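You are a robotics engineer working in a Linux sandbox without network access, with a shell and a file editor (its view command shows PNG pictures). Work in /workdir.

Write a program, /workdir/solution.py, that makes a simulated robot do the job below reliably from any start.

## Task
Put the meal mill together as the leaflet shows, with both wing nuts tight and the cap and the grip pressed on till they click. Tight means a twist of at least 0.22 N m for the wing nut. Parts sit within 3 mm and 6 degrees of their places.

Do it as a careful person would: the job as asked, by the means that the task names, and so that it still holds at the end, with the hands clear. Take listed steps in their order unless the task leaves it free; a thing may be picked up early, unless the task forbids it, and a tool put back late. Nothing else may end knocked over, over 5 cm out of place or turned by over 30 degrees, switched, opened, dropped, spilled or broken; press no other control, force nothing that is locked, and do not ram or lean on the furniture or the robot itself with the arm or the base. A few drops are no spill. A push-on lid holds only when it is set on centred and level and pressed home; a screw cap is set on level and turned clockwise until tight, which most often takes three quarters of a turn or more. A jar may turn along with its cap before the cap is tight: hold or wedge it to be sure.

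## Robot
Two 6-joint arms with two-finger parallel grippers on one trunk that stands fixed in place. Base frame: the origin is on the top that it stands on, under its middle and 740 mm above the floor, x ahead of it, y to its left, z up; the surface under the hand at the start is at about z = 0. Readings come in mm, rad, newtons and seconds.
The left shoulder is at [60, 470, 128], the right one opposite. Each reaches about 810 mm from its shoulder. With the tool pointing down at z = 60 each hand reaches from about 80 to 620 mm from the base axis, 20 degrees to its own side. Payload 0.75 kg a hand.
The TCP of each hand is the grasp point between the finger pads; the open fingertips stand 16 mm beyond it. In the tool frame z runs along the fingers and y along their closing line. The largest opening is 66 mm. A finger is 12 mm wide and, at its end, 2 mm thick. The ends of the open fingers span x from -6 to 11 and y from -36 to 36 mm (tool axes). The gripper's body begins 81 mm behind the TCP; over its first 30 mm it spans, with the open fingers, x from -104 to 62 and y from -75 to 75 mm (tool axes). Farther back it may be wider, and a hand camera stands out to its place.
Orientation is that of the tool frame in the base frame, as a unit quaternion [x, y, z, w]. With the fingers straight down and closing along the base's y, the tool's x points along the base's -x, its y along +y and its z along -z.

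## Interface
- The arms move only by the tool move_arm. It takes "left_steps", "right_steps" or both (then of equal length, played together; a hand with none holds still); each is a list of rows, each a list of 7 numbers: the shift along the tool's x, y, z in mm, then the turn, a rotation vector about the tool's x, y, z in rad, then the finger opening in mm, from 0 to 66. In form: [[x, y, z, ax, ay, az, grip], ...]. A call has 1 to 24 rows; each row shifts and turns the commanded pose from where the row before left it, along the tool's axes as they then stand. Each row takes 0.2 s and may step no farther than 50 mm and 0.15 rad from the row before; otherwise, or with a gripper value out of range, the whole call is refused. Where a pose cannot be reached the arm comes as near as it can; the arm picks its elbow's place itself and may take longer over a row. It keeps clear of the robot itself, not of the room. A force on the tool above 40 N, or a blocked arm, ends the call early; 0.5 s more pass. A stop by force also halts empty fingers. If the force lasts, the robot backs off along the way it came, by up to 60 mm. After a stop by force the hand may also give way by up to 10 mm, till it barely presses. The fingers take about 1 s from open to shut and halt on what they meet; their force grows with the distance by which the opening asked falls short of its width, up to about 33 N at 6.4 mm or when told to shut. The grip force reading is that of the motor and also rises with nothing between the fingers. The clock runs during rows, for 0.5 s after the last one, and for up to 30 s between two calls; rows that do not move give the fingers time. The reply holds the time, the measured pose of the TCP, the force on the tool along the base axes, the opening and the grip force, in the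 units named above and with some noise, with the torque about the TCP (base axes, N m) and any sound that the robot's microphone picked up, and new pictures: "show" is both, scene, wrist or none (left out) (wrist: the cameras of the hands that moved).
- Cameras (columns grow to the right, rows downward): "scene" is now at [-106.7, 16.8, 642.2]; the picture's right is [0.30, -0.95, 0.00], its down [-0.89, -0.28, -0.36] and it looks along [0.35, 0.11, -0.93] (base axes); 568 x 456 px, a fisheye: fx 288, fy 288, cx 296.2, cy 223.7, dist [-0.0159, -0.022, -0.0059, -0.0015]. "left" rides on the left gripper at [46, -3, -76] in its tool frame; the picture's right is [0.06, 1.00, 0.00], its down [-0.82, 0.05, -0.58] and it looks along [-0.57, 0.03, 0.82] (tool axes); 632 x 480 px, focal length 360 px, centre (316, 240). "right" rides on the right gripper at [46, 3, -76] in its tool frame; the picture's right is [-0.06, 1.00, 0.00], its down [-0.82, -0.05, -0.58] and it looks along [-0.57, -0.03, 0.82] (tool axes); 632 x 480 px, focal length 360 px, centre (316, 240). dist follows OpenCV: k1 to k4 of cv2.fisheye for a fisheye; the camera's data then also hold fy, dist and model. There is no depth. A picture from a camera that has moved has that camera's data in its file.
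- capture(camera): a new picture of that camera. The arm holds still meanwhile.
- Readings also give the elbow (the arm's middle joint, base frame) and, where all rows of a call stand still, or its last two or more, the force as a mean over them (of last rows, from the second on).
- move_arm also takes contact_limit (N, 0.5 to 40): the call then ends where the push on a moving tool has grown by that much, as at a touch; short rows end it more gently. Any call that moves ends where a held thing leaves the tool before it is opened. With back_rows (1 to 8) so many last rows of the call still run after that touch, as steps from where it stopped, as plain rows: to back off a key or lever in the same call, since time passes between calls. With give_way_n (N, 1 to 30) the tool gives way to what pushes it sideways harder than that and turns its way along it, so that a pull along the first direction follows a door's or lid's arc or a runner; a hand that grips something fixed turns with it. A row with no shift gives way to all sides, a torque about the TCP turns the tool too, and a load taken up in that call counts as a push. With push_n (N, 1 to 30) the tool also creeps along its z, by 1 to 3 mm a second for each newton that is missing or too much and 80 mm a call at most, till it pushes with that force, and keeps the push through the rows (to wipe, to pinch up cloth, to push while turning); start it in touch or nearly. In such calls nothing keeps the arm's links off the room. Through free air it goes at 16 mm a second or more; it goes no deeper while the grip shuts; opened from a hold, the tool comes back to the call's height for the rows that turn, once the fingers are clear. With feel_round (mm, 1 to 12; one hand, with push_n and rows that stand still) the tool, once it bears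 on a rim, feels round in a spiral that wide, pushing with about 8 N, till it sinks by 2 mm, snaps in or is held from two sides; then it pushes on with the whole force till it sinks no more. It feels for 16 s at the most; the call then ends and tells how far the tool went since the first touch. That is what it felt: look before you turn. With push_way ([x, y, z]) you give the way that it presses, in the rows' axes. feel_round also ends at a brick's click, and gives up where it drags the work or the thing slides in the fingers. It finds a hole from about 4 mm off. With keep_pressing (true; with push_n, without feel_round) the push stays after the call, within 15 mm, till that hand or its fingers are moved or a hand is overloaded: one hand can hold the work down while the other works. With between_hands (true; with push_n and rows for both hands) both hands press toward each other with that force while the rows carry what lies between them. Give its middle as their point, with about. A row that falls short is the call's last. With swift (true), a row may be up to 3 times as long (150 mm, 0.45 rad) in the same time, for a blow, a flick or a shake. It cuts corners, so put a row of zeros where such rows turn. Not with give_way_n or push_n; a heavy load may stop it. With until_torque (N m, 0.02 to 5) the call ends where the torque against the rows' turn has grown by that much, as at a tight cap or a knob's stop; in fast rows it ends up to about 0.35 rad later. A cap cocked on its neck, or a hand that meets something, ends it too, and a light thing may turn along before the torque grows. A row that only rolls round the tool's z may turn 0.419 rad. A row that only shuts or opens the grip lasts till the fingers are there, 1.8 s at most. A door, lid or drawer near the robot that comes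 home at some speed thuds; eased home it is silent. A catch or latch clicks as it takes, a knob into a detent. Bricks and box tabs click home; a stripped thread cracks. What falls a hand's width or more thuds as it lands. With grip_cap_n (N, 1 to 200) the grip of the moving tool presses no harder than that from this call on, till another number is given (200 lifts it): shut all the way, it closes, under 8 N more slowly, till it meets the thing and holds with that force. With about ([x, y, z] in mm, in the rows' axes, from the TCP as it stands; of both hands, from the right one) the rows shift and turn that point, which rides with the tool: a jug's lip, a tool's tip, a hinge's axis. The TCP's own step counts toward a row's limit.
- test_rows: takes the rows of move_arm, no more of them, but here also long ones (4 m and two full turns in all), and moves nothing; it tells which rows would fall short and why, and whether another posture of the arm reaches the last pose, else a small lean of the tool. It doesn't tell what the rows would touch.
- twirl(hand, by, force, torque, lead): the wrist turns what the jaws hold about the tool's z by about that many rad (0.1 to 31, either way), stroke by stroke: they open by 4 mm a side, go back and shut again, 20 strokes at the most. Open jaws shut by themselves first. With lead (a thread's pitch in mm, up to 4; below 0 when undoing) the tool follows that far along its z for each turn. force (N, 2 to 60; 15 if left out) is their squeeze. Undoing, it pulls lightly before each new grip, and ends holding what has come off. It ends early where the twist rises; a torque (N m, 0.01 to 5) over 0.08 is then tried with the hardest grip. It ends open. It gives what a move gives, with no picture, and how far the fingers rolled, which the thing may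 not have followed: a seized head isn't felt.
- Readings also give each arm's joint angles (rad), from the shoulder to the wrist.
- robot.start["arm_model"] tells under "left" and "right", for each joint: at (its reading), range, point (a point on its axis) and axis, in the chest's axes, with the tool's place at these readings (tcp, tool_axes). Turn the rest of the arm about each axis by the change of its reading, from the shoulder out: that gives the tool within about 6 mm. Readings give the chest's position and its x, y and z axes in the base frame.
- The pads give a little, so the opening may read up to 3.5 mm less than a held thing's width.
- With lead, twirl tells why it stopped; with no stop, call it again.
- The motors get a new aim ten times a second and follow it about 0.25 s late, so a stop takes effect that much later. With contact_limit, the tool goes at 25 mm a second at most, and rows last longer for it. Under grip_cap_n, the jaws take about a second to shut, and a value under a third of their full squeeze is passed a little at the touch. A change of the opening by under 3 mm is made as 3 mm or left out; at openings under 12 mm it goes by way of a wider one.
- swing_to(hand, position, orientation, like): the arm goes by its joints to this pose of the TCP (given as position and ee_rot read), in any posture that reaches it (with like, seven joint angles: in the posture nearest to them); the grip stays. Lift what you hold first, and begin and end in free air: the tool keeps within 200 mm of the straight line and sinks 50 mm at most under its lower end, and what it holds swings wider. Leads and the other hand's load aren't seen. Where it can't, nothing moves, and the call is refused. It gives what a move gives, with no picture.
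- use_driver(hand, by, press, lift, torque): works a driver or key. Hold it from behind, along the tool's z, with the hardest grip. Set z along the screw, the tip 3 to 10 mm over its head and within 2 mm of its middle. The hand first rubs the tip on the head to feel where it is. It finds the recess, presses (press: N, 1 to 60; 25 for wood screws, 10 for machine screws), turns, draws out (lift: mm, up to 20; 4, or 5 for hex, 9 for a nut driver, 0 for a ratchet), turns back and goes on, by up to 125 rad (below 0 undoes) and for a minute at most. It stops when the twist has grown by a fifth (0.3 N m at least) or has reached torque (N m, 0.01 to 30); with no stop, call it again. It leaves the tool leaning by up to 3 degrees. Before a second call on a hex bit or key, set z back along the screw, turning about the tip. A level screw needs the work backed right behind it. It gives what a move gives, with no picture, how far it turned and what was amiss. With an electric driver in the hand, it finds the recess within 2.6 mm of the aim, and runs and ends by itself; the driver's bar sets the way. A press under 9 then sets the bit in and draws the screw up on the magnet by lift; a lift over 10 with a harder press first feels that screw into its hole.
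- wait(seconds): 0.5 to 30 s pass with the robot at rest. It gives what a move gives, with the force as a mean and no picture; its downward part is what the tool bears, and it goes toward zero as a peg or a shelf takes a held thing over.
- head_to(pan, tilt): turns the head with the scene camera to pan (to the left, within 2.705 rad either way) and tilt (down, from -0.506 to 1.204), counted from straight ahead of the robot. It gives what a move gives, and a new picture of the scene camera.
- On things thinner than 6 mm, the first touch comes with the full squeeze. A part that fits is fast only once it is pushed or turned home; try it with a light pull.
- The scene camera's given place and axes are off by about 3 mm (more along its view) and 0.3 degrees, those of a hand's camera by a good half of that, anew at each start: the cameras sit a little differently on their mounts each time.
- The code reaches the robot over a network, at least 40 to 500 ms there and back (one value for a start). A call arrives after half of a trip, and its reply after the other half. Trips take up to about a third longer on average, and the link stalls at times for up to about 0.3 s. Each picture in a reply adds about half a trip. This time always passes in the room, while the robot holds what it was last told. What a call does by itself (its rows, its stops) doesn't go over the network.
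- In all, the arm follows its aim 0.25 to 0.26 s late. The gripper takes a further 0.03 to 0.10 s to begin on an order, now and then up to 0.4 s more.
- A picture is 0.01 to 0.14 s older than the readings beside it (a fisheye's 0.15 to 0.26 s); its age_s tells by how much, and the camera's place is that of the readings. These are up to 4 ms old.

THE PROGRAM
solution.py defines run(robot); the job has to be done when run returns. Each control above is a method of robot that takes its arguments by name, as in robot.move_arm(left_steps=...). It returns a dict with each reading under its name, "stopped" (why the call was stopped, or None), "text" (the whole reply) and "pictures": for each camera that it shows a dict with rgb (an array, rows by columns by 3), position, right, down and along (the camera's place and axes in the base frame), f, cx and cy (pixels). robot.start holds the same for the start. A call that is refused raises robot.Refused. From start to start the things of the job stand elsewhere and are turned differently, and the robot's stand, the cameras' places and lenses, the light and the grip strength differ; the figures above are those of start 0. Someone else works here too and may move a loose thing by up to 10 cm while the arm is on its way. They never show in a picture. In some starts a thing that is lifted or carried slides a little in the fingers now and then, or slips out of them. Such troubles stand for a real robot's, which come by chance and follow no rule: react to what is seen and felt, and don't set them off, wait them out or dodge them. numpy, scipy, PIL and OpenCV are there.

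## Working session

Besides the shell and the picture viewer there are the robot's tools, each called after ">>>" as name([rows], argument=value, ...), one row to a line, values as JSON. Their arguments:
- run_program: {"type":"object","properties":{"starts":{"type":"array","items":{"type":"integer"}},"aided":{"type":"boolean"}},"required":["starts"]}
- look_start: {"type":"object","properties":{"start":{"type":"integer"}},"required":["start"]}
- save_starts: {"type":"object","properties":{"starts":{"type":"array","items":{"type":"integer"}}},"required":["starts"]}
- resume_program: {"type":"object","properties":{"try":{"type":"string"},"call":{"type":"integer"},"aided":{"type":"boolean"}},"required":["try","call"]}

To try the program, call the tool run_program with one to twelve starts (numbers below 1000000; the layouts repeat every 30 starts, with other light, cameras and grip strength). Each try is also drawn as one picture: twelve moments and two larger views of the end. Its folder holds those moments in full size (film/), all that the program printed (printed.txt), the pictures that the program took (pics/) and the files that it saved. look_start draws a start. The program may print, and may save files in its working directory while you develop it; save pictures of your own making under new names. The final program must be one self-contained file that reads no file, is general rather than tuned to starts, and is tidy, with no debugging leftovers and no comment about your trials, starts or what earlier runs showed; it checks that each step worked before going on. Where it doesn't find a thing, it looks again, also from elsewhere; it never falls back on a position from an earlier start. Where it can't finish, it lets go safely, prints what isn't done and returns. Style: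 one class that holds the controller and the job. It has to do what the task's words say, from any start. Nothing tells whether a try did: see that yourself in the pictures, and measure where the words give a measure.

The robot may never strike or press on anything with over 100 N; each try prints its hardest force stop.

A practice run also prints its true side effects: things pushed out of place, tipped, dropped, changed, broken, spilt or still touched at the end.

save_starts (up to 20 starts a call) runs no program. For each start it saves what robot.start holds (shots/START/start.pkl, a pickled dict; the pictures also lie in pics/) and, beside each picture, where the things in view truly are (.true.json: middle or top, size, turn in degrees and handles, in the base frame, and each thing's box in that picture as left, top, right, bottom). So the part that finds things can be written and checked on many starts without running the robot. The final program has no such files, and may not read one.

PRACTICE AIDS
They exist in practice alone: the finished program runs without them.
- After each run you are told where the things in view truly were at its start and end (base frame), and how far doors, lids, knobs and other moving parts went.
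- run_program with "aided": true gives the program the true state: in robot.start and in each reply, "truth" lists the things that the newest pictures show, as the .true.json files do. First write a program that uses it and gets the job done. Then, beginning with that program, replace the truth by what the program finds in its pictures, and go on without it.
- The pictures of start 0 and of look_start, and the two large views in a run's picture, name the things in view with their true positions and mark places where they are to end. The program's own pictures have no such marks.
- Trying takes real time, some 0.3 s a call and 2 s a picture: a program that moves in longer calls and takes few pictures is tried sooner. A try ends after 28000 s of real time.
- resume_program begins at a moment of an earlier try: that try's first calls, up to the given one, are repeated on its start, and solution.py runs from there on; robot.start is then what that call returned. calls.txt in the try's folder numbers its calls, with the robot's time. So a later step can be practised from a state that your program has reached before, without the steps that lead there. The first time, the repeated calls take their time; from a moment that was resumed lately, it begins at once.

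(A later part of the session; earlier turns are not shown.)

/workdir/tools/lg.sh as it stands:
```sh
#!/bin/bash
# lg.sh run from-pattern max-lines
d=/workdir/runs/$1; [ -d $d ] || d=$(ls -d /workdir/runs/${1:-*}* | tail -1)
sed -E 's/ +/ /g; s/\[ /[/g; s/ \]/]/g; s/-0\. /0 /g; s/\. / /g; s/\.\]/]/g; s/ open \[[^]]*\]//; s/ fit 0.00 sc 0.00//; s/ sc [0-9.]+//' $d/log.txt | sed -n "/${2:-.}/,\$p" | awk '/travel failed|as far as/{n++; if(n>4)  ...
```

```bash
cd /workdir; for x in 13:942 13:1038 13:1076 13:1092 14:1286 14:1332 16:969 16:1031 21:1202 21:1246 0:1018 22:885; do s=${x%:*}; n=${x#*:}; echo "== $x"; grep -B4 -A3 "\[$n move_arm" runs/033_start$s/log.txt | cut -c1-150 | sed 's/  */ /g' | grep -v settled; done; cat tools/calls.py
```

```text
== 13:942
 932 stroke -1.57..2.69 twist 0.15 [] turns 0.56 d=[-3.5 1.9 6.2] r=[ 1.4 -0. 0.3] fit 0.00 sc 0.00 open [65.7, 21.7] 
 TRUE wing nut [340 144 206] y167 t0 ; wing nut [340 -4 212] y128 t0
 935 wings d=[2. 0.2 0.3] r=[-0.6 0.2 0.6] fit 0.77 sc 0.72 open [65.7, 50.5] [935]
 941 stroke -1.20..2.69 twist 0.18 [] turns 1.06 d=[-5.1 1.2 8.3] r=[ 0.6 -0.1 0.5] fit 0.00 sc 0.00 open [65.7, 22.3] 
 [942 move_arm] stopped in row 3 (right hand): the held thing left the tool; the commanded pose is now the measured one 
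 TRUE wing nut [340 144 206] y167 t0 ; wing nut [340 -4 211] y-43 t0
 944 wings d=[ 1.8 -0.5 -0.1] r=[-0.6 0.4 9.3] fit 0.89 sc 0.78 open [65.7, 50.5] [944]
 950 stroke -1.34..2.69 twist 0.20 [] turns 1.56 d=[-4.3 2.4 4.3] r=[ 0.6 -0.1 0.5] fit 0.00 sc 0.00 open [65.7, 22.3] 
== 13:1038
 TRUE wing nut [340 144 206] y167 t0 ; wing nut [340 -4 206] y120 t0
 1025 wings d=[ 1.6 0. -0.9] r=[ -0.1 -0.9 172.5] fit 0.82 sc 0.75 open [65.7, 49.6] [1025]
 [1031 move_arm] stopped in row 5 (right hand): the torque grew by the amount asked; the commanded pose is now the measured one 
 1037 stroke -1.06..2.60 twist 0.52 [0.05 0.34 0.39 0.43 0.45 0.52] turns 6.05 d=[-0. -1.8 -0.5] r=[-0.6 -0.1 -0. ] fit 0.00 sc 0.00 open [65.7, 22.
 [1038 move_arm] stopped in row 3 (right hand): the held thing left the tool; the commanded pose is now the measured one 
 TRUE wing nut [340 144 206] y167 t0 ; wing nut [340 -4 205] y-44 t0
 views [(-66, 62)] shaft lean [-0. 0.2] yaw 79 trim [ 0. -0.3 -0.1]
 1042 nut -2.6 over its bottom d=[ 0. -0. 0.] r=[-0. 0. -0.] fit 0.81 sc 0.75 open [65.7, 66.0] [1042]
== 13:1076
 views [(-46, 55)] shaft lean [-0.1 0.2] yaw 80 trim [0.4 0.6 0.1]
 1050 over lean 0 miss 0.5 d=[-0.2 0.1 -0.9] r=[-0.1 0. 0.2] fit 0.00 sc 0.00 open [49.9, 66.0] [1047]
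 1051 wings d=[ 0.3 -0.1 -0.1] r=[-0.1 -0. 0. ] fit 0.86 sc 0.73 open [49.9, 66.0] [1051]
 [1054 move_arm] stopped in row 21 (left hand): the torque grew by the amount asked; the commanded pose is now the measured one 
 [1076 move_arm] stopped in row 1 (left hand): the held thing left the tool; the commanded pose is now the measured one 
 [1079 move_arm] stopped in row 4 (left hand): the torque grew by the amount asked; the commanded pose is now the measured one 
 1091 stroke -0.55..1.75 twist 0.53 [-0.07 0.24 0.32 0.31 0.31 0.3 0.34 0.33 0.36 0.33 0.36 0.33 0.35 0.34 0.36 0.36 0.42 0.34 0.3
 0.2 0.35 0.53] turns 6.03 d=[-1.5 2.3 0.7] r=[ 0.5 -0.1 -0.1] fit 0.00 sc 0.00 open [22.9, 66.0] 
== 13:1092
 [1076 move_arm] stopped in row 1 (left hand): the held thing left the tool; the commanded pose is now the measured one 
 [1079 move_arm] stopped in row 4 (left hand): the torque grew by the amount asked; the commanded pose is now the measured one 
 1091 stroke -0.55..1.75 twist 0.53 [-0.07 0.24 0.32 0.31 0.31 0.3 0.34 0.33 0.36 0.33 0.36 0.33 0.35 0.34 0.36 0.36 0.42 0.34 0.3
 0.2 0.35 0.53] turns 6.03 d=[-1.5 2.3 0.7] r=[ 0.5 -0.1 -0.1] fit 0.00 sc 0.00 open [22.9, 66.0] 
 [1092 move_arm] stopped in row 3 (left hand): the held thing left the tool; the commanded pose is now the measured one 
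 TRUE wing nut [340 144 205] y85 t0 ; wing nut [340 -4 205] y-44 t0
 views [(-129, 56)] shaft lean [-0.1 0.3] yaw 79 trim [ 0.3 0. -0.3]
 1096 nut -1.5 over its bottom d=[0. 0. 0.] r=[ 0. -0. 0.] fit 0.83 sc 0.72 open [66.0, 66.0] [1096]
== 14:1286
 TRUE wing nut [340 44 206] y73 t0 ; wing nut [ 340 -104 206] y-56 t0
 1269 wings d=[-0.2 0.2 -0.6] r=[0.2 0.3 3.5] fit 0.79 sc 0.69 open [66.0, 49.8] [1269]
 [1274 move_arm] stopped in row 24 (right hand): the torque grew by the amount asked; the commanded pose is now the measured one 
 1285 stroke -1.25..2.18 twist 0.50 [0.07 0.08 0.1 0.06 0.14 0.28 0.24 0.39 0.38 0.45 0.5 ] turns 6.08 d=[-2.4 -0.6 -2. ] r=[-0.1 0.2 0.2] fit 0.0
 [1286 move_arm] stopped in row 3 (right hand): the held thing left the tool; the commanded pose is now the measured one 
 TRUE wing nut [340 44 206] y73 t0 ; wing nut [ 340 -104 205] y156 t0
 views [(-64, 54)] shaft lean [-0.2 -0.2] yaw 2 trim [ 0.3 0. -0.4]
 1290 nut -0.7 over its bottom d=[-0. -0. 0.] r=[ 0. -0. -0.] fit 0.76 sc 0.67 open [66.0, 66.0] [1290]
== 14:1332
 TRUE wing nut [340 44 206] y23 t0 ; wing nut [ 340 -104 205] y156 t0
 1308 wings d=[-1.6 0.5 -0.9] r=[-0.1 -0.2 9.8] fit 0.82 sc 0.72 open [50.2, 66.0] [1308]
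 [1312 move_arm] stopped in row 15 (left hand): the torque grew by the amount asked; the commanded pose is now the measured one 
 1331 stroke -1.34..-0.05 twist 0.50 [-0.05 0.11 0.3 0.39 0.46 0.45 0.41 0.4 0.45 0.47 0.42 0.47 0.43 0.46 0.48 0.49 0.49 0.5 0.
 [1332 move_arm] stopped in row 3 (left hand): the held thing left the tool; the commanded pose is now the measured one 
 TRUE wing nut [340 44 206] y0 t0 ; wing nut [ 340 -104 205] y156 t0
 views [(-36, 52)] shaft lean [-0.2 -0.2] yaw 3 trim [0.4 0. 0.4]
 1336 nut -2.4 over its bottom d=[-0. 0. 0.] r=[ 0. 0. -0.] fit 0.80 sc 0.70 open [66.0, 66.0] [1336]
== 16:969
 TRUE wing nut [ 340 -104 205] y122 t0 ; wing nut [340 44 206] y69 t0
 959 wings d=[-0.2 -0.3 -0.9] r=[0.2 0.3 0.8] fit 0.80 sc 0.70 open [46.8, 49.9] [959]
 [964 move_arm] stopped in row 22 (right hand): the torque grew by the amount asked; the commanded pose is now the measured one 
 968 stroke -1.21..1.96 twist 0.51 [0.15 0.39 0.43 0.51] turns 6.21 d=[ 0.9 -2.6 1.8] r=[-0.4 0. -0.2] fit 0.00 sc 0.00 open [46.8, 22.9] 
 [969 move_arm] stopped in row 3 (right hand): the held thing left the tool; the commanded pose is now the measured one 
 TRUE wing nut [ 340 -104 205] y-11 t0 ; wing nut [340 44 206] y69 t0
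 views [(-49, 54)] shaft lean [-0.3 0.2] yaw 7 trim [ 0.8 -1.1 -0.6]
 973 nut -1.8 over its bottom d=[-0. -0. -0.] r=[-0. 0. -0.] fit 0.85 sc 0.73 open [46.8, 65.5] [973]
== 16:1031
 1014 wings d=[ 0. 1.4 -1.1] r=[0.2 0.1 2.3] fit 0.84 sc 0.74 open [49.7, 65.5] [1014]
 [1018 move_arm] stopped in row 14 (left hand): the torque grew by the amount asked; the commanded pose is now the measured one 
 1030 stroke -1.21..-0.09 twist 0.58 [ 0.04 0.28 0.35 0.33 0.32 0.28 0.31 0.3 0.34 0.31 0.33 0.4 0.33 0.37 0.4 0.41 0.4 0.45 0.
 0.46 0.48 0.58] turns 6.51 d=[ 2.7 -3. 3.2] r=[-1.5 -0.5 0.1] fit 0.00 sc 0.00 open [22.9, 65.5] 
 [1031 move_arm] stopped in row 3 (left hand): the held thing left the tool; the commanded pose is now the measured one 
 TRUE wing nut [ 340 -104 205] y-11 t0 ; wing nut [340 44 205] y-3 t0
 views [(-39, 53)] shaft lean [-0.3 0.2] yaw 9 trim [ 0.4 -0.6 0.3]
 1035 nut -2.6 over its bottom d=[0. 0. 0.] r=[ 0. 0. -0.] fit 0.84 sc 0.72 open [65.8, 65.5] [1035]
== 21:1202
 TRUE wing nut [340 -56 206] y146 t0 ; wing nut [ 340 -204 205] y114 t0
 1193 wings d=[ 0.2 0.2 -0.9] r=[ 0. 0.2 -1.7] fit 0.83 sc 0.72 open [46.8, 50.1] [1193]
 [1198 move_arm] stopped in row 10 (right hand): the torque grew by the amount asked; the commanded pose is now the measured one 
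 1201 stroke -1.16..1.07 twist 0.62 [0.17 0.46 0.62] turns 6.09 d=[ 0.5 -2.2 -0.1] r=[-0.3 0. -0.2] fit 0.00 sc 0.00 open [46.8, 23.5] 
 [1202 move_arm] stopped in row 3 (right hand): the held thing left the tool; the commanded pose is now the measured one 
 TRUE wing nut [340 -56 206] y146 t0 ; wing nut [ 340 -204 205] y36 t0
 views [(-4, 55)] shaft lean [ 0.1 -0.2] yaw 8 trim [ 1.1 0.8 -0.6]
 1206 nut -2.4 over its bottom d=[ 0. 0. -0.] r=[-0. 0. 0.] fit 0.81 sc 0.72 open [46.8, 65.8] [1206]
== 21:1246
 1215 wings d=[-0.3 0.1 0.1] r=[-0. 0.1 -0. ] fit 0.85 sc 0.75 open [46.8, 49.8] [1215]
 [1218 move_arm] stopped in row 17 (right hand): the torque grew by the amount asked; the commanded pose is now the measured one 
 [1243 move_arm] stopped in row 21 (right hand): the torque grew by the amount asked; the commanded pose is now the measured one 
 1245 stroke -1.52..1.51 twist 0.64 [-0.04 0.28 0.3 0.34 0.32 0.32 0.33 0.35 0.36 0.33 0.36 0.35 0.35 0.37 0.41 0.4 0.4 0.4 0.4
 [1246 move_arm] stopped in row 3 (right hand): the held thing left the tool; the commanded pose is now the measured one 
 TRUE wing nut [340 -56 205] y23 t0 ; wing nut [ 340 -204 205] y36 t0
 views [(-12, 54)] shaft lean [ 0.1 -0.3] yaw 9 trim [ 1.2 0.3 -0.5]
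 1250 nut -2.3 over its bottom d=[0. 0. 0.] r=[-0. 0. -0.] fit 0.82 sc 0.72 open [46.8, 65.5] [1250]
== 0:1018
 TRUE wing nut [ 340 -104 205] y118 t0 ; wing nut [340 44 206] y68 t0
 1005 wings d=[ 0.4 0.1 -1.5] r=[ 0.3 0.2 -2. ] fit 0.78 sc 0.68 open [46.8, 49.6] [1005]
 [1010 move_arm] stopped in row 19 (right hand): the torque grew by the amount asked; the commanded pose is now the measured one 
 1017 stroke -1.15..1.89 twist 0.50 [0.08 0.24 0.41 0.43 0.44 0.44 0.5 ] turns 6.21 d=[ 1.4 -2.7 -0.4] r=[-0.4 -0.3 -0.2] fit 0.00 sc 0.00 open [46.8
 [1018 move_arm] stopped in row 3 (right hand): the held thing left the tool; the commanded pose is now the measured one 
 TRUE wing nut [ 340 -104 205] y-7 t0 ; wing nut [340 44 206] y68 t0
 views [(-46, 55)] shaft lean [-0.2 -0.2] yaw 7 trim [ 0.1 -0.5 1.7]
 1022 nut -3.1 over its bottom d=[0. 0. 0.] r=[0. 0. 0.] fit 0.82 sc 0.72 open [46.8, 65.6] [1022]
== 22:885
 876 inspect crank d=[ 1.6 2.1 -0. ] r=[0. 0. 0.2] fit 0.53 sc 0.49 open [65.9, 65.5] [874, 876]
 plan crank left pitch 0 final True moves 1 drop 0 to [0. 0. 0.] 0.1s
 881 pre-grasp d=[-1. -1.7 -0.6] r=[-0.1 -0. -0.1] fit 0.67 sc 0.52 open [46.0, 65.5] [881]
 883 grasp d=[ 1.2 -0.4 -0.2] r=[-0.2 -0. 0. ] fit 0.00 sc 0.00 open [46.0, 65.5] 
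 [885 move_arm] stopped in row 6 (left hand): the held thing left the tool; the commanded pose is now the measured one 
 RECOVER crank
 SEARCH crank False
 got [('crank', array([174., 34., 22.]), 0.52)] missing []
"calls.py run first last hand"
from devjob import *
run,a,b,h=sys.argv[1],int(sys.argv[2]),int(sys.argv[3]),sys.argv[4]
np.set_printoptions(suppress=True,linewidth=200)
for c in pickle.load(open(f'/workdir/runs/{run}/calls.pkl','rb')):
    r=c['reply']
    if a<=c['n']<=b and h+'_steps' in c['args']:
        P=reading_pose(r,h);q=backward(h,P)
        print(c['n'],len(c['args'][h+'_steps']),'p',P[:3,3].round(1),'aim-p',(c['aim'][h]-P)[:3,3].round(1),'F',np.round(r[h+'_wrist_force']),'q',q.round(2),'lag',(c['lag'][h]*1e3).round().astype(int),'o',r[h+'_opening'],(r['stopped'] or '')[:0]+('STOP' if r['stopped'] else '')+('FAR' if 'as far as' in r.get('text','') else ''))
```

```bash
cd /workdir; W=170 tools/lg.sh 033_start22 "STAGE 13" 400 | grep -v -E "settled|hold moved" | head -70; sed -n 95,150p src/a_geo.py
```

```text
STAGE 13 crank
 839 inspect crank d=[-0.8 0 -0.3] r=[0 0 -0.1] fit 0.51 [837, 839]
 plan crank left pitch 0 final True moves 1 drop 0 to [0 0 0] 0.4s
 843 pre-grasp d=[1.2 0 -0.3] r=[-0.1 0 -0.2] fit 0.51 [843]
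 845 grasp d=[0 -0.5 0.3] r=[0.1 0.2 -0.2] 
 848 in hand d=[-0.1 0.1 -1.1] r=[0.2 -0.3 -0.3] fit 0.57 [848]
 views [(-84, 56)] shaft lean [-0.1 -0.3] yaw 2 trim [0.2 -0.4 0.6]
 853 sighted d=[3.6 -3.7 1.2] r=[1.4 0.2 0.4] fit 0.54 [853]
 views [(-85, 55)] shaft lean [-0.1 -0.3] yaw 1 trim [0.5 -0.2 0.6]
 856 sighted d=[3.1 -2.9 -2.6] r=[0.3 0.5 0.1] fit 0.52 [856]
 views [(-85, 55)] shaft lean [-0.1 -0.3] yaw 1 trim [0.2 -0.1 0.7]
 859 sighted d=[3.4 -3.3 -1.8] r=[0.4 0.3 0.3] fit 0.51 [859]
 views [(-85, 54)] shaft lean [-0.1 -0.3] yaw 0 trim [0.1 0.1 0.9]
 862 sighted d=[3.3 -3.4 -2.3] r=[0.1 0.1 1] fit 0.51 [862]
 TRUE mill shaft [340 170 150] y0 t0 ; crank [344 114 298] y-88 t0
 PUT AWAY
 870 set down d=[0.3 -0.3 0.2] r=[0 -0.1 -0.1] fit 0.71 [868]
 876 inspect crank d=[1.6 2.1 -0] r=[0 0 0.2] fit 0.53 [874, 876]
 plan crank left pitch 0 final True moves 1 drop 0 to [0 0 0] 0.1s
 881 pre-grasp d=[-1 -1.7 -0.6] r=[-0.1 0 -0.1] fit 0.67 [881]
 883 grasp d=[1.2 -0.4 -0.2] r=[-0.2 0 0] 
 [885 move_arm] stopped in row 6 (left hand): the held thing left the tool; the commanded pose is now the measured one 
 RECOVER crank
 SEARCH crank False
 got [('crank', array([174., 34., 22]), 0.52)] missing []
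 899 inspect crank d=[1.1 -0.1 0.1] r=[0 0 -0.4] fit 0.53 [897, 899]
 recovered True
 903 inspect crank d=[-1.5 -0.5 -0.2] r=[0 0 0.1] fit 0.51 [901, 903]
 plan crank left pitch 0 final True moves 1 drop 0 to [0 0 0] 0.1s
 907 pre-grasp d=[0 0.1 -0.1] r=[-0.1 0 -0.2] fit 0.68 [907]
 909 grasp d=[0.2 -0.5 0.7] r=[0 0.1 -0.3] 
 912 in hand d=[-0.9 0.6 -1.2] r=[0.3 0.1 -0] fit 0.80 [912]
 views [(94, 55), (103, 9), (73, 8)] shaft lean [-0.1 -0.3] yaw 1 trim [1.2 0 0.3]
 922 sighted d=[-0.2 -1.3 5.3] r=[-0.1 0.4 -0.4] fit 0.73 [918, 920, 922]
 927 gate 27/0 short 0.6 d=[0.4 0.3 -8.4] r=[-0.3 -0.2 -0] fit 0.76 
 933 gate 14/0 short 0.3 d=[0.2 0.8 -14.2] r=[-0.2 -0.1 0] fit 0.77 
 views [(93, 56), (57, 8)] shaft lean [-0.2 -0.4] yaw 0 trim [-0.1 0.7 0.6]
 938 let go d=[0.5 0.6 0.3] r=[-0.4 0.1 0.9] fit 0.43 [936, 938]
 views [(93, 56), (58, 8), (103, 18)] shaft lean [-0.1 -0.3] yaw 88 trim [0.3 1 1]
 943 let go d=[0.5 0.6 1] r=[-1.5 -1 2.5] fit 0.41 [939, 941, 943]
 RECOVER crank
 SEARCH crank False
 got [('crank', array([405., 132., 22]), 0.24)] missing []
 958 inspect crank NO crank d=[0 0 0] r=[0 0 -0] fit 0.15 [955, 958]
 SEARCH crank True
 got [('crank', array([733., 12., 22]), 0.39)] missing []
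 995 inspect crank NO crank d=[0 0 0] r=[0 0 0] fit 0.38 
 recovered True
 TRUE mill shaft [340 170 150] y0 t0 ; crank [342 115 242] y-88 t1
 995 inspect crank NO crank d=[0 0 0] r=[0 0 0] fit 0.38 
 995 inspect crank NO crank d=[0 0 0] r=[0 0 0] fit 0.38 
 995 inspect crank NO crank d=[0 0 0] r=[0 0 0] fit 0.38 
 995 inspect crank NO crank d=[0 0 0] r=[0 0 0] fit 0.38 
 995 inspect crank NO crank d=[0 0 0] r=[0 0 0] fit 0.38 
 995 inspect crank NO crank d=[0 0 0] r=[0 0 0] fit 0.38 
 995 inspect crank NO crank d=[0 0 0] r=[0 0 0] fit 0.38 
 995 inspect crank NO crank d=[0 0 0] r=[0 0 0] fit 0.38 
 995 inspect crank NO crank d=[0 0 0] r=[0 0 0] fit 0.38 
 995 inspect crank NO crank d=[0 0 0] r=[0 0 0] fit 0.38 
 995 inspect crank NO crank d=[0 0 0] r=[0 0 0] fit 0.38 
 995 inspect crank NO crank d=[0 0 0] r=[0 0 0] fit 0.38 
FAILED 13 crank the crank is not to be found
CHECKPOINT end call 995 real 2729 (robot 2360) clock 2161
the crank has slipped out of the left hand

# ------------------------------------------------------------------------------ arms

SIDE = {'left': -1.0, 'right': 1.0}
OTHER = {'left': 'right', 'right': 'left'}
SHOULDER = {hand: np.array([60.0, -470.0 * side, 128.0]) for hand, side in SIDE.items()}
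UPPER_ARM, ELBOW_BEND, FOREARM, HAND_LENGTH = 305.88, 0.19595, 300.0, 199.75
JOINT_LOW = np.array([-2.9, -1.7, 0.5, -2.95, 0.3, -2.95])
JOINT_HIGH = np.array([2.9, 1.16, 2.95, 2.95, 2.13, 2.95])
JOINT_SPARE = 0.06
JOINT_STIFFNESS = np.array([240.0, 240.0, 230.0, 120.0, 120.0, 12.0])
JOINT_FRICTION = np.array([4.0, 9.0, 7.0, 3.0, 3.0, 5.0]) * 1e-3
JOINT_LEVER = np.array([450.0, 450.0, 350.0, 200.0, 200.0, 130.0])
FULL_OPENING = 66.0


def links(hand, joints):
    """The frames of the elbow, the wrist and the tool."""
    side, q = SIDE[hand], np.moveaxis(np.asarray(joints, float), -1, 0)
    elbow = shift(*SHOULDER[hand]) @ rz(side * q[0]) @ ry(q[1] + ELBOW_BEND) @ shift(z=UPPER_ARM)
    wrist = elbow @ ry(q[2] - ELBOW_BEND - pi / 2) @ shift(x=FOREARM)
    tool = wrist @ rx(side * q[3]) @ ry(q[4]) @ rx(side * q[5]) @ ry(pi / 2) @ shift(z=HAND_LENGTH)
    return elbow, wrist, tool


def forward(hand, joints):
    return links(hand, joints)[2]


def backward(hand, pose):
    """The joints for a tool pose or a stack of them; NaN where it is too far."""
    side = SIDE[hand]
    x, y, z = np.moveaxis(pose[..., :3, 3] - pose[..., :3, 2] * HAND_LENGTH - SHOULDER[hand], -1, 0)
    heading, span = np.arctan2(y, x), np.sqrt(x * x + y * y + z * z)
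    with np.errstate(invalid='ignore'):
        inner = np.arccos((UPPER_ARM**2 + span**2 - FOREARM**2) / (2 * UPPER_ARM * span))
        elbow = np.arccos((UPPER_ARM**2 + FOREARM**2 - span**2) / (2 * UPPER_ARM * FOREARM))
    lift, bend = np.arctan2(np.hypot(x, y), z) - inner - ELBOW_BEND, pi - elbow + ELBOW_BEND
    m = ry(pi / 2 - lift - bend) @ rz(-heading) @ pose @ ry(-pi / 2)
    return np.stack([side * heading, lift, bend, side * np.arctan2(m[..., 1, 0], -m[..., 2, 0]),
                     np.arccos(np.clip(m[..., 0, 0], -1, 1)),
                     side * np.arctan2(m[..., 0, 1], m[..., 0, 2])], -1)


def bending(hand, joints, point, force):
    """How far the joints give under a force at a point of the hand."""
    held = placed(inv(forward(hand, joints)), point)
    moved = forward(hand, joints + 1e-4 * np.eye(6)) @ np.append(held, 1)
    return (moved[:, :3] - point) @ force / 0.1 / JOINT_STIFFNESS


def joint_room(joints):
    """How far the joints are from their nearest limit; negative where there is no solution."""
    return np.nan_to_num(np.minimum(joints - JOINT_LOW, JOINT_HIGH - joints).min(-1), nan=-1.0)
```

```bash
cd /workdir; cat tools/devjob.py | head -150
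```

```text
from dev import *
import io
NAME={'meal pan':'pan','mill shaft':'shaft','feed worm':'worm','crank grip':'grip','shaft cap':'cap'}
def truth_things(start):
    seen={}
    for c in ('scene','left','right'):
        for t in json.load(open(f'/workdir/shots/{start%30}/pics/000_{c}.true.json'))['things']: seen[(t['name'],tuple(t['centre']))]=t
    return list(seen.values())
def truth_pose(t):
    n=NAME.get(t['name'],t['name']);K=KINDS[n];c=np.array(t['centre'])
    yaw=radians(t['yaw'])+(pi/2 if n in('bridge','hopper') else 0)
    if t['tilt']<20: R=rz(yaw)
    elif t['tilt']>160: R=rz(yaw)@ry(pi)
    else: R=rz(yaw)@rx(radians(90 if n!='grip' else 87))@rz(-pi/2)
    return n,shift(*c)@R@shift(*-K.middle)
def new(n,T): return Record(name=n,kind=KINDS[n],pose=T,seated=False)
def keep_outs(M): return [new('leaflet',M),new('tin',M@shift(268,-490))]
def from_truth(L):
    out=[]
    for t in L:
        if t['name'] in('peg board','shaft block','bridge rest'): continue
        n,T=truth_pose(t);out.append(new(n,T))
        if n=='shaft': out.append(new('block',T@shift(30,0,-6)@rz(pi/2)))
        if n=='bridge': out.append(new('rest',T@shift(0,0,-12)))
    return out
def start_no(): return int(os.getcwd().split('start')[-1].split('_')[0])
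class Saver(pickle.Pickler):
    def persistent_id(self,o):
        if isinstance(o,Record):
            for n,k in KINDS.items():
                if k is o: return n
class Loader(pickle.Unpickler):
    def persistent_load(self,n): return KINDS[n]
def save(o,f):
    with open(f,'wb') as h: Saver(h).dump(o)
def load(f): return Loader(open(f,'rb')).load()
class Spy:
    "counts and logs the calls"
    def __init__(self,robot,job): self.r=robot;self.start=robot.start;self.Refused=robot.Refused;self.job=job;self.n=0;self.limit=1e9;self.truth=None;self.log=[];self.spent=0
    def __getattr__(self,name):
        f=getattr(self.r,name)
        def call(**k):
            if self.n>self.limit: self.limit+=60;raise RuntimeError('call limit')
            t=time.time();r=f(**k);self.spent+=time.time()-t;self.n+=1;self.last=r
            if r.get('truth'): self.truth=r['truth']
            if name not in('capture','test_rows'):
                self.log.append(dict(n=self.n,name=name,args=k,reply={a:b for a,b in r.items() if a not in('pictures','truth') and (a!='text' or r['stopped'] or r.get('heard'))},aim={h:a.aim for h,a in self.job.arms.items()},lag={h:a.lag for h,a in self.job.arms.items()},way={h:a.way for h,a in self.job.arms.items()}))
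                extra=[l for l in r['text'].split('\n') if any(w in l.lower() for w in('heard','click','snap','thud','sound','felt','feel','crack','as far as','twist','slid'))]
                if r['stopped'] or extra: self.job.say('   [%d %s] %s %s'%(self.n,name,r['stopped'],' | '.join(extra)[:400]))
            return r
        return call
class Logged:
    "keeps every view, with the things as they were believed, for later study"
    tag=''
    def setup(self):
        self.robot=Spy(self.robot,self);self.views=[];self.t0=time.time();self.out=open('log.txt','w')
    def say(self,*a): print(*a,file=self.out,flush=True)
    def look(self,camera):
        v=super().look(camera);r=self.robot.last
        v.rgb=r['pictures'][camera]['rgb'];v.tag=self.tag;v.truth=r.get('truth');v.n=self.robot.n;v.pose0=v.pose;v.table=self.table_colour[camera]
        v.before=[(t.name,t.pose,t.seated) for t in self.things];self.pending=getattr(self,'pending',[])+[v]
        if self.tag=='prepare': self.flush()
        return v
    def flush(self,keep=False):
        os.makedirs('v',exist_ok=True)
        for v in getattr(self,'pending',[]):
            d={k:x for k,x in vars(v).items() if k not in('image','edges','clear','colours','rgb','open')};d['after']=[(t.name,t.pose,t.seated) for t in self.things]
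            d['png']=cv2.imencode('.png',v.rgb)[1];pickle.dump(d,open('v/%04d.pkl'%v.n,'wb'));del v.rgb
        self.pending=[]
    def report(self,what,thing,ref):
        e=step_of(inv(ref)@thing.pose);e[:3]=ref[:3,:3]@e[:3];e[3:]=np.degrees(ref[:3,:3]@e[3:])
        V=[v.n for v in getattr(self,'pending',[])];self.flush()
        self.say('  %4d %-22s d=%s r=%s fit %.2f sc %.2f open %s %s'%(self.robot.n,what,e[:3].round(1),e[3:].round(1),getattr(thing,'fit',0),getattr(thing,'score',0),[round(a.opening,1) for a in self.arms.values()],V or ''))
    def true(self,names):
        T=getattr(self.robot,'truth',None)
        if isinstance(T,dict): T=T['things']
        if isinstance(T,list): self.say('      TRUE',' ; '.join('%s %s y%d t%d'%(t['name'],np.round(t['centre']).astype(int),t['yaw'],t['tilt']) for t in T if NAME.get(t['name'],t['name']) in names and t['centre'][2]>24))
    def survey(self,views):
        V=super().survey(views)
        if not hasattr(self,'views_n'): self.views_n=[v.n for v in V];self.view_poses=[v.pose for v in V];self.say('misfit',len(self.misfit),np.sqrt((self.misfit**2).mean(0)),'views',len(V))
        self.flush();return V
    def check_truth(self):
        import find_test;self.found=[];bad,sc,ex=find_test.check(self,'start%d'%start_no());self.say('FOUND bad',bad,'missing',self.missing())
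    def search(self,name,everywhere):
        self.say('  SEARCH',name,everywhere);super().search(name,everywhere);self.flush();self.say('   got',[(t.name,middle_of(t).round(),round(float(t.score),2)) for t in self.all_named(name) if not t.seated],'missing',self.missing())
    def misplaced(self):
        r=super().misplaced();self.say('  misplaced',[t.name for t in r]);return r
    def peek(self,hand,thing):
        if self.robot.start.get('truth'): self.true((thing.name,'crank'))
    def sight(self,hand,*a,**k):
        V=super().sight(hand,*a,**k);T=self.turning_parts()
        self.say('      views',[(round(float(np.degrees(np.arctan2(*v.pose[1::-1,2])))),round(float(np.degrees(np.arcsin(-v.pose[2,2]))))) for v in V],'shaft lean %s yaw %.0f'%(np.degrees(T[0].pose[:2,2]).round(1),np.degrees(np.arctan2(*T[0].pose[1::-1,0]))%90) if T else '','trim',step_of(self.arms[hand].trim)[:3].round(1));return V
    def screw(self,thing,most):
        r=super().screw(thing,most);self.true((thing.name,'bridge'));self.say('  tight',r,'most',most);return r
    def check_pan(self):
        self.say('  CHECK PAN');super().check_pan();self.true(('pan',))
    def recover(self,thing):
        self.say('  RECOVER',thing.name);r=super().recover(thing);self.say('  recovered',r);return r
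    def put_away(self,move):
        self.say('  PUT AWAY');return super().put_away(move)
    def insert(self,step,move):
        r=super().insert(step,move);self.true((step.name,'shaft','crank'));return r
    def inspect(self,thing):
        b=thing.pose;n=thing.name;r=super().inspect(thing);self.report('inspect %s%s'%(n,'' if r else ' NO '+thing.name),thing,b);return r
    def plan(self,thing,step=None,without=()):
        t=time.time();m=super().plan(thing,step,without)
        if len(without): return m
        self.say('  plan',thing.name,'NONE' if m is None else '%s pitch %d final %s moves %d drop %.0f to %s'%(m.hand,round(np.degrees(np.arctan2(-m.grip.pose[2,0],-m.grip.pose[2,2]))),m.final,m.moves,m.drop,m.goal[:3,3].round()),'%.1fs'%(time.time()-t));return m
    def travel(self,hand,goal,*a,**k):
        r=super().travel(hand,goal,*a,**k)
        if not r: self.say('  travel failed',hand,np.round(goal,2))
        return r
    def checkpoint(self,name):
        self.flush();d={k:v for k,v in vars(self).items() if k not in('robot','views','out','pending','reply','t0','found')}
        save(dict(state=d,n=self.robot.n),f'ck_{name}.pkl');pickle.dump(self.robot.log,open('calls.pkl','wb'))
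        self.say('CHECKPOINT',name,'call',self.robot.n,'real %.0f (robot %.0f) clock %.0f'%(time.time()-self.t0,self.robot.spent,self.reply['clock']))
    def restore(self,f):
        D=load(f);self.floor=0.0;vars(self).update(D['state']);self.robot.n=D['n'];self.reply=self.robot.start
def load_view(run,n):
    if not os.path.isdir(run): run=glob.glob(f'/workdir/runs/{run}*')[0]
    v=Record(**pickle.load(open(f'{run}/v/{n:04d}.pkl','rb')));v.rgb=cv2.imdecode(v.png,1)
    v.image=cv2.GaussianBlur(100*v.rgb.astype(np.uint16),(0,0),0.7);v.clear=np.ones(v.image.shape[:2],np.uint8)
    if v.table.max()<300: v.table=v.table*100
    for s in v.screens: v.clear*=1-silhouette(v,s)
    v.edges=edge_map(v.image)*v.clear[...,None];v.colours=colour_maps(v.image,v.clear,v.table);return v
```

```bash
cd /workdir; export OMP_NUM_THREADS=1 OPENBLAS_NUM_THREADS=1; python tools/calls.py 033_start22 752 792 left | cut -c1-200; python tools/calls.py 033_start22 845 866 left | cut -c1-200; W=170 tools/lg.sh 033_start22 "STAGE 13" 400 | grep settled | head
```

```text
755 7 p [333.4  96.7 240.9] aim-p [-6.3  5.   7.3] F [-0. -1.  2.] q [ 1.37  0.21  1.89 -1.61  1.36  2.09] lag [  7 -28  22  -6  18  12] o 37.0 
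756 2 p [332.8  98.4 238.2] aim-p [-4.9  4.9  4.8] F [ 0. -2.  3.] q [ 1.37  0.21  1.9  -1.61  1.36  2.09] lag [  8 -29  25  -6  15   7] o 37.0 
757 2 p [332.8  97.7 235.5] aim-p [-5.1  5.6  4.3] F [ 0. -1.  4.] q [ 1.37  0.22  1.9  -1.61  1.36  2.09] lag [  8 -29  25  -6  15   7] o 37.0 
758 2 p [332.8  96.1 234.8] aim-p [-5.1  7.1  1.7] F [ 0. -1.  5.] q [ 1.38  0.22  1.9  -1.62  1.36  2.11] lag [  8 -29  25  -6  15   7] o 37.0 
760 24 p [333.2  95.3 229.5] aim-p [-5.5  7.8  3.6] F [ 2. -2. -0.] q [ 1.37  0.23  1.91 -1.62  1.35  2.11] lag [  8 -29  25  -6  15   7] o 37.0 
761 1 p [333.1  95.3 229.6] aim-p [-4.   7.9  8.6] F [ 2. -3. -0.] q [ 1.37  0.23  1.91 -1.62  1.35  2.11] lag [  8 -29  25  -6  15   7] o 37.0 
763 2 p [333.1  95.3 229.5] aim-p [-4.   7.7  5. ] F [ 0. -0.  0.] q [ 1.37  0.23  1.91 -1.62  1.35  2.11] lag [  8 -29  25  -6  15   7] o 46.8 
764 4 p [293.6  97.4 233.8] aim-p [35.5  5.6  0.7] F [ 1. -8. -1.] q [ 1.48  0.2   1.94 -1.56  1.44  2.1 ] lag [  8 -29  25  -6  15   7] o 46.8 
770 24 p [329.7 125.8 298. ] aim-p [-41.2 -20.2 -55.7] F [-6.  8. -7.] q [ 1.02  0.26  1.   -0.25  1.8   0.25] lag [  8 -26  20  -5  15  11] o 65.9 
771 10 p [340.1  96.1 245.6] aim-p [-13.2  35.7  58.7] F [-6.  7. -4.] q [ 0.93  0.46  0.85 -0.01  1.88 -0.03] lag [  8 -26  20  -5  15  11] o 65.9 
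773 2 p [341.1  95.7 245.6] aim-p [-2.7  7.4  5.2] F [-1.  2. -0.] q [ 0.93  0.46  0.85 -0.01  1.88 -0.03] lag [  2 -40  40  -7 -18   9] o 50.0 
774 10 p [345.3  96.3 212.1] aim-p [-6.9  6.8 38.7] F [  7. -10.   4.] q [ 0.93  0.43  1.02 -0.02  1.73 -0.02] lag [  2 -40  40  -7 -18   9] o 50.0 
775 7 p [344.6  95.7 212.1] aim-p [-6.5  8.4 13.4] F [  8. -10.   5.] q [ 0.93  0.42  1.03 -0.02  1.71 -0.02] lag [  2 -40  40  -5 -22   6] o 50.0 
776 4 p [345.6  94.1 241.1] aim-p [ -7.3   9.  -15.7] F [-8. 10. -6.] q [ 0.93  0.46  0.88 -0.02  1.83 -0.02] lag [  2 -40  40  -5 -22   6] o 50.0 
777 2 p [346.1  94.5 241.2] aim-p [-4.7  3.9  7.9] F [-2.  3. -2.] q [ 0.93  0.46  0.88 -0.02  1.83 -0.02] lag [  2 -40  40  -5 -18   6] o 65.9 
778 3 p [343.5  95.6 243.3] aim-p [-2.1  2.8  5.8] F [-0. -0. -3.] q [ 0.93  0.46  0.87 -0.01  1.85 -0.02] lag [  2 -40  40  -5 -18   6] o 65.9 
780 2 p [343.5  95.8 244.1] aim-p [-4.7  8.9 15.9] F [ 5. -6.  2.] q [ 0.93  0.46  0.87 -0.01  1.85 -0.02] lag [  2 -40  40  -6 -25   6] o 50.0 
781 10 p [345.   94.7 212.1] aim-p [-6.2 10.  47.9] F [ 8. -8.  3.] q [ 0.93  0.43  1.02 -0.02  1.72 -0.02] lag [  2 -40  40  -6 -25   6] o 50.0 
782 7 p [346.1  95.9 212.5] aim-p [-7.1  6.8 13. ] F [  8. -10.   4.] q [ 0.92  0.43  1.02 -0.01  1.72 -0.02] lag [  0 -40  40  -5 -23   5] o 50.0 
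783 4 p [347.1  95.  242.7] aim-p [ -7.8   8.5 -17.2] F [-7. 10. -6.] q [ 0.92  0.46  0.87 -0.02  1.84 -0.03] lag [  0 -40  40  -5 -23   5] o 50.0 
784 2 p [347.5  95.3 243.3] aim-p [-3.9  3.8  6.2] F [-3.  3. -3.] q [ 0.92  0.46  0.86 -0.02  1.85 -0.03] lag [  0 -40  40  -5 -19   5] o 65.9 
785 3 p [345.4  96.3 243.5] aim-p [-1.8  2.8  6. ] F [  9. -12.   5.] q [ 0.92  0.46  0.86 -0.02  1.85 -0.03] lag [  0 -40  40  -5 -19   5] o 65.9 
787 2 p [344.   97.2 244.1] aim-p [-6.7  7.1 13.7] F [ 4. -4.  0.] q [ 0.93  0.46  0.87 -0.02  1.86 -0.02] lag [  0 -40  40  -5 -19   8] o 50.0 
788 10 p [344.9  96.1 212.2] aim-p [-7.6  8.2 45.6] F [ 8. -9.  4.] q [ 0.93  0.43  1.02 -0.02  1.73 -0.02] lag [  0 -40  40  -5 -19   8] o 50.0 
789 7 p [346.1  95.9 212.5] aim-p [-7.4  8.2 12.8] F [  8. -10.   3.] q [ 0.92  0.43  1.02 -0.02  1.72 -0.02] lag [  0 -40  40  -6 -22   6] o 50.0 
790 4 p [347.5  94.8 242.3] aim-p [ -8.5   8.8 -17. ] F [-8. 10. -6.] q [ 0.92  0.46  0.86 -0.02  1.85 -0.03] lag [  0 -40  40  -6 -22   6] o 50.0 
791 2 p [348.2  94.9 242.4] aim-p [-4.6  4.3  7.1] F [-4.  4. -3.] q [ 0.92  0.47  0.86 -0.02  1.85 -0.03] lag [  0 -40  40  -6 -20   6] o 65.9 
792 19 p [117.1 131.8 104.2] aim-p [226.5 -32.6 145.3] F [ 3. -8. -1.] q [1.35 0.26 1.7  0.08 1.54 0.26] lag [  0 -40  40  -6 -20   6] o 65.9 
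845 4 p [393.2 341.1  18. ] aim-p [-5.1  7.4 13.5] F [ 1. -0.  2.] q [ 0.37  0.24  2.01 -0.01  0.92  1.15] lag [-11 -34  26 -10  -9   2] o 45.6 
846 2 p [393.3 341.5  17.6] aim-p [-5.3  7.7  1.5] F [1. 1. 5.] q [ 0.38  0.24  2.01 -0.02  0.92  1.15] lag [-11 -36  29 -10 -14   2] o 13.4 
847 6 p [390.9 343.2  48.3] aim-p [ -2.9   6.  -29.2] F [ 1.  0. -6.] q [ 0.38  0.18  1.98 -0.02  1.02  1.16] lag [-11 -36  29 -10 -14   2] o 13.4 
849 24 p [412.3 200.7 330.8] aim-p [ -19.4  147.  -267.7] F [-8.  6. -9.] q [ 0.66  0.12  1.11 -0.03  1.58  0.05] lag [-11 -40  23 -10 -12   2] o 13.4 
850 15 p [349.3 140.5 293.5] aim-p [57.3 66.  47.4] F [-7.  9. -8.] q [ 0.87  0.37  0.83 -0.04  1.97 -0.7 ] lag [-11 -40  23 -10 -12   2] o 13.4 
851 1 p [347.5 135.9 289.5] aim-p [-3.3 10.  10.6] F [ 6. -7.  4.] q [ 0.87  0.37  0.85 -0.02  1.95 -0.69] lag [ -3 -40  40  -2 -28   8] o 13.4 
852 3 p [347.4 134.1 271.5] aim-p [-8.6  9.3 27.5] F [  9. -10.   5.] q [ 0.88  0.36  0.93 -0.03  1.89 -0.69] lag [  1 -40  40  -7 -29   8] o 13.4 
854 8 p [346.3 133.8 268.3] aim-p [-7.4  9.6 17.6] F [  7. -10.   3.] q [ 0.87  0.34  0.98 -0.01  1.85 -0.7 ] lag [  1 -40  40  -4 -25   8] o 13.4 
855 7 p [346.5 135.  268.3] aim-p [-5.6 10.8 13.4] F [  8. -10.   4.] q [ 0.87  0.34  0.98 -0.01  1.85 -0.7 ] lag [  0 -40  40  -6 -23  10] o 13.4 
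857 7 p [345.9 134.5 268.8] aim-p [-4.8 11.9 12.9] F [ 7. -9.  3.] q [ 0.87  0.33  0.98 -0.02  1.85 -0.7 ] lag [  0 -40  40  -6 -23  10] o 13.4 
858 7 p [346.6 134.8 268.8] aim-p [-5.8 11.4 12.9] F [ 8. -9.  4.] q [ 0.87  0.33  0.98 -0.02  1.85 -0.7 ] lag [  0 -40  40  -7 -23  10] o 13.4 
860 7 p [345.7 134.3 269.8] aim-p [-4.8 11.9 11.9] F [ 7. -8.  4.] q [ 0.87  0.33  0.98 -0.02  1.85 -0.71] lag [  0 -40  40  -7 -23  10] o 13.4 
861 7 p [346.3 134.9 268.8] aim-p [-5.6 11.6 12.6] F [  8. -10.   4.] q [ 0.87  0.33  0.98 -0.02  1.85 -0.7 ] lag [  0 -40  40  -7 -26  11] o 13.4 
863 7 p [345.3 134.8 271.8] aim-p [-3.9 11.5  9.6] F [ 6. -7.  3.] q [ 0.87  0.33  0.97 -0.02  1.85 -0.71] lag [  0 -40  40  -7 -26  11] o 13.4 
864 7 p [346.  135.2 273. ] aim-p [-5.2 11.1  8.8] F [ 6. -7.  3.] q [ 0.87  0.33  0.97 -0.01  1.85 -0.72] lag [ -2 -40  40  -4 -28  11] o 13.4 
865 4 p [346.7 135.7 288.7] aim-p [-5.6 10.3 -6.9] F [-7. 10. -9.] q [ 0.87  0.36  0.87 -0.02  1.93 -0.72] lag [ -2 -40  40  -4 -28  11] o 13.4 
866 1 p [345.8 137.9 294.3] aim-p [-4.9  3.5  1. ] F [-5.  7. -9.] q [ 0.87  0.36  0.85 -0.02  1.95 -0.69] lag [ -2 -40  40  -4 -28  11] o 13.4 
 855 settled 4.43 d=[3 -3.1 -2.6] r=[0.3 0.4 -0.2] fit 0.54 
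 858 settled 4.67 d=[3.3 -3.1 -2.1] r=[0.3 0.3 -0] fit 0.52 
 861 settled 4.73 d=[3 -3.3 -1.8] r=[0.2 0.3 0.3] fit 0.51 
 864 settled 4.73 d=[3.6 -3.2 1.7] r=[-0.3 0 0] fit 0.51 
 923 settled 0.47 d=[-0.3 -0.4 0.4] r=[0.2 0.3 0.1] fit 0.73 
```

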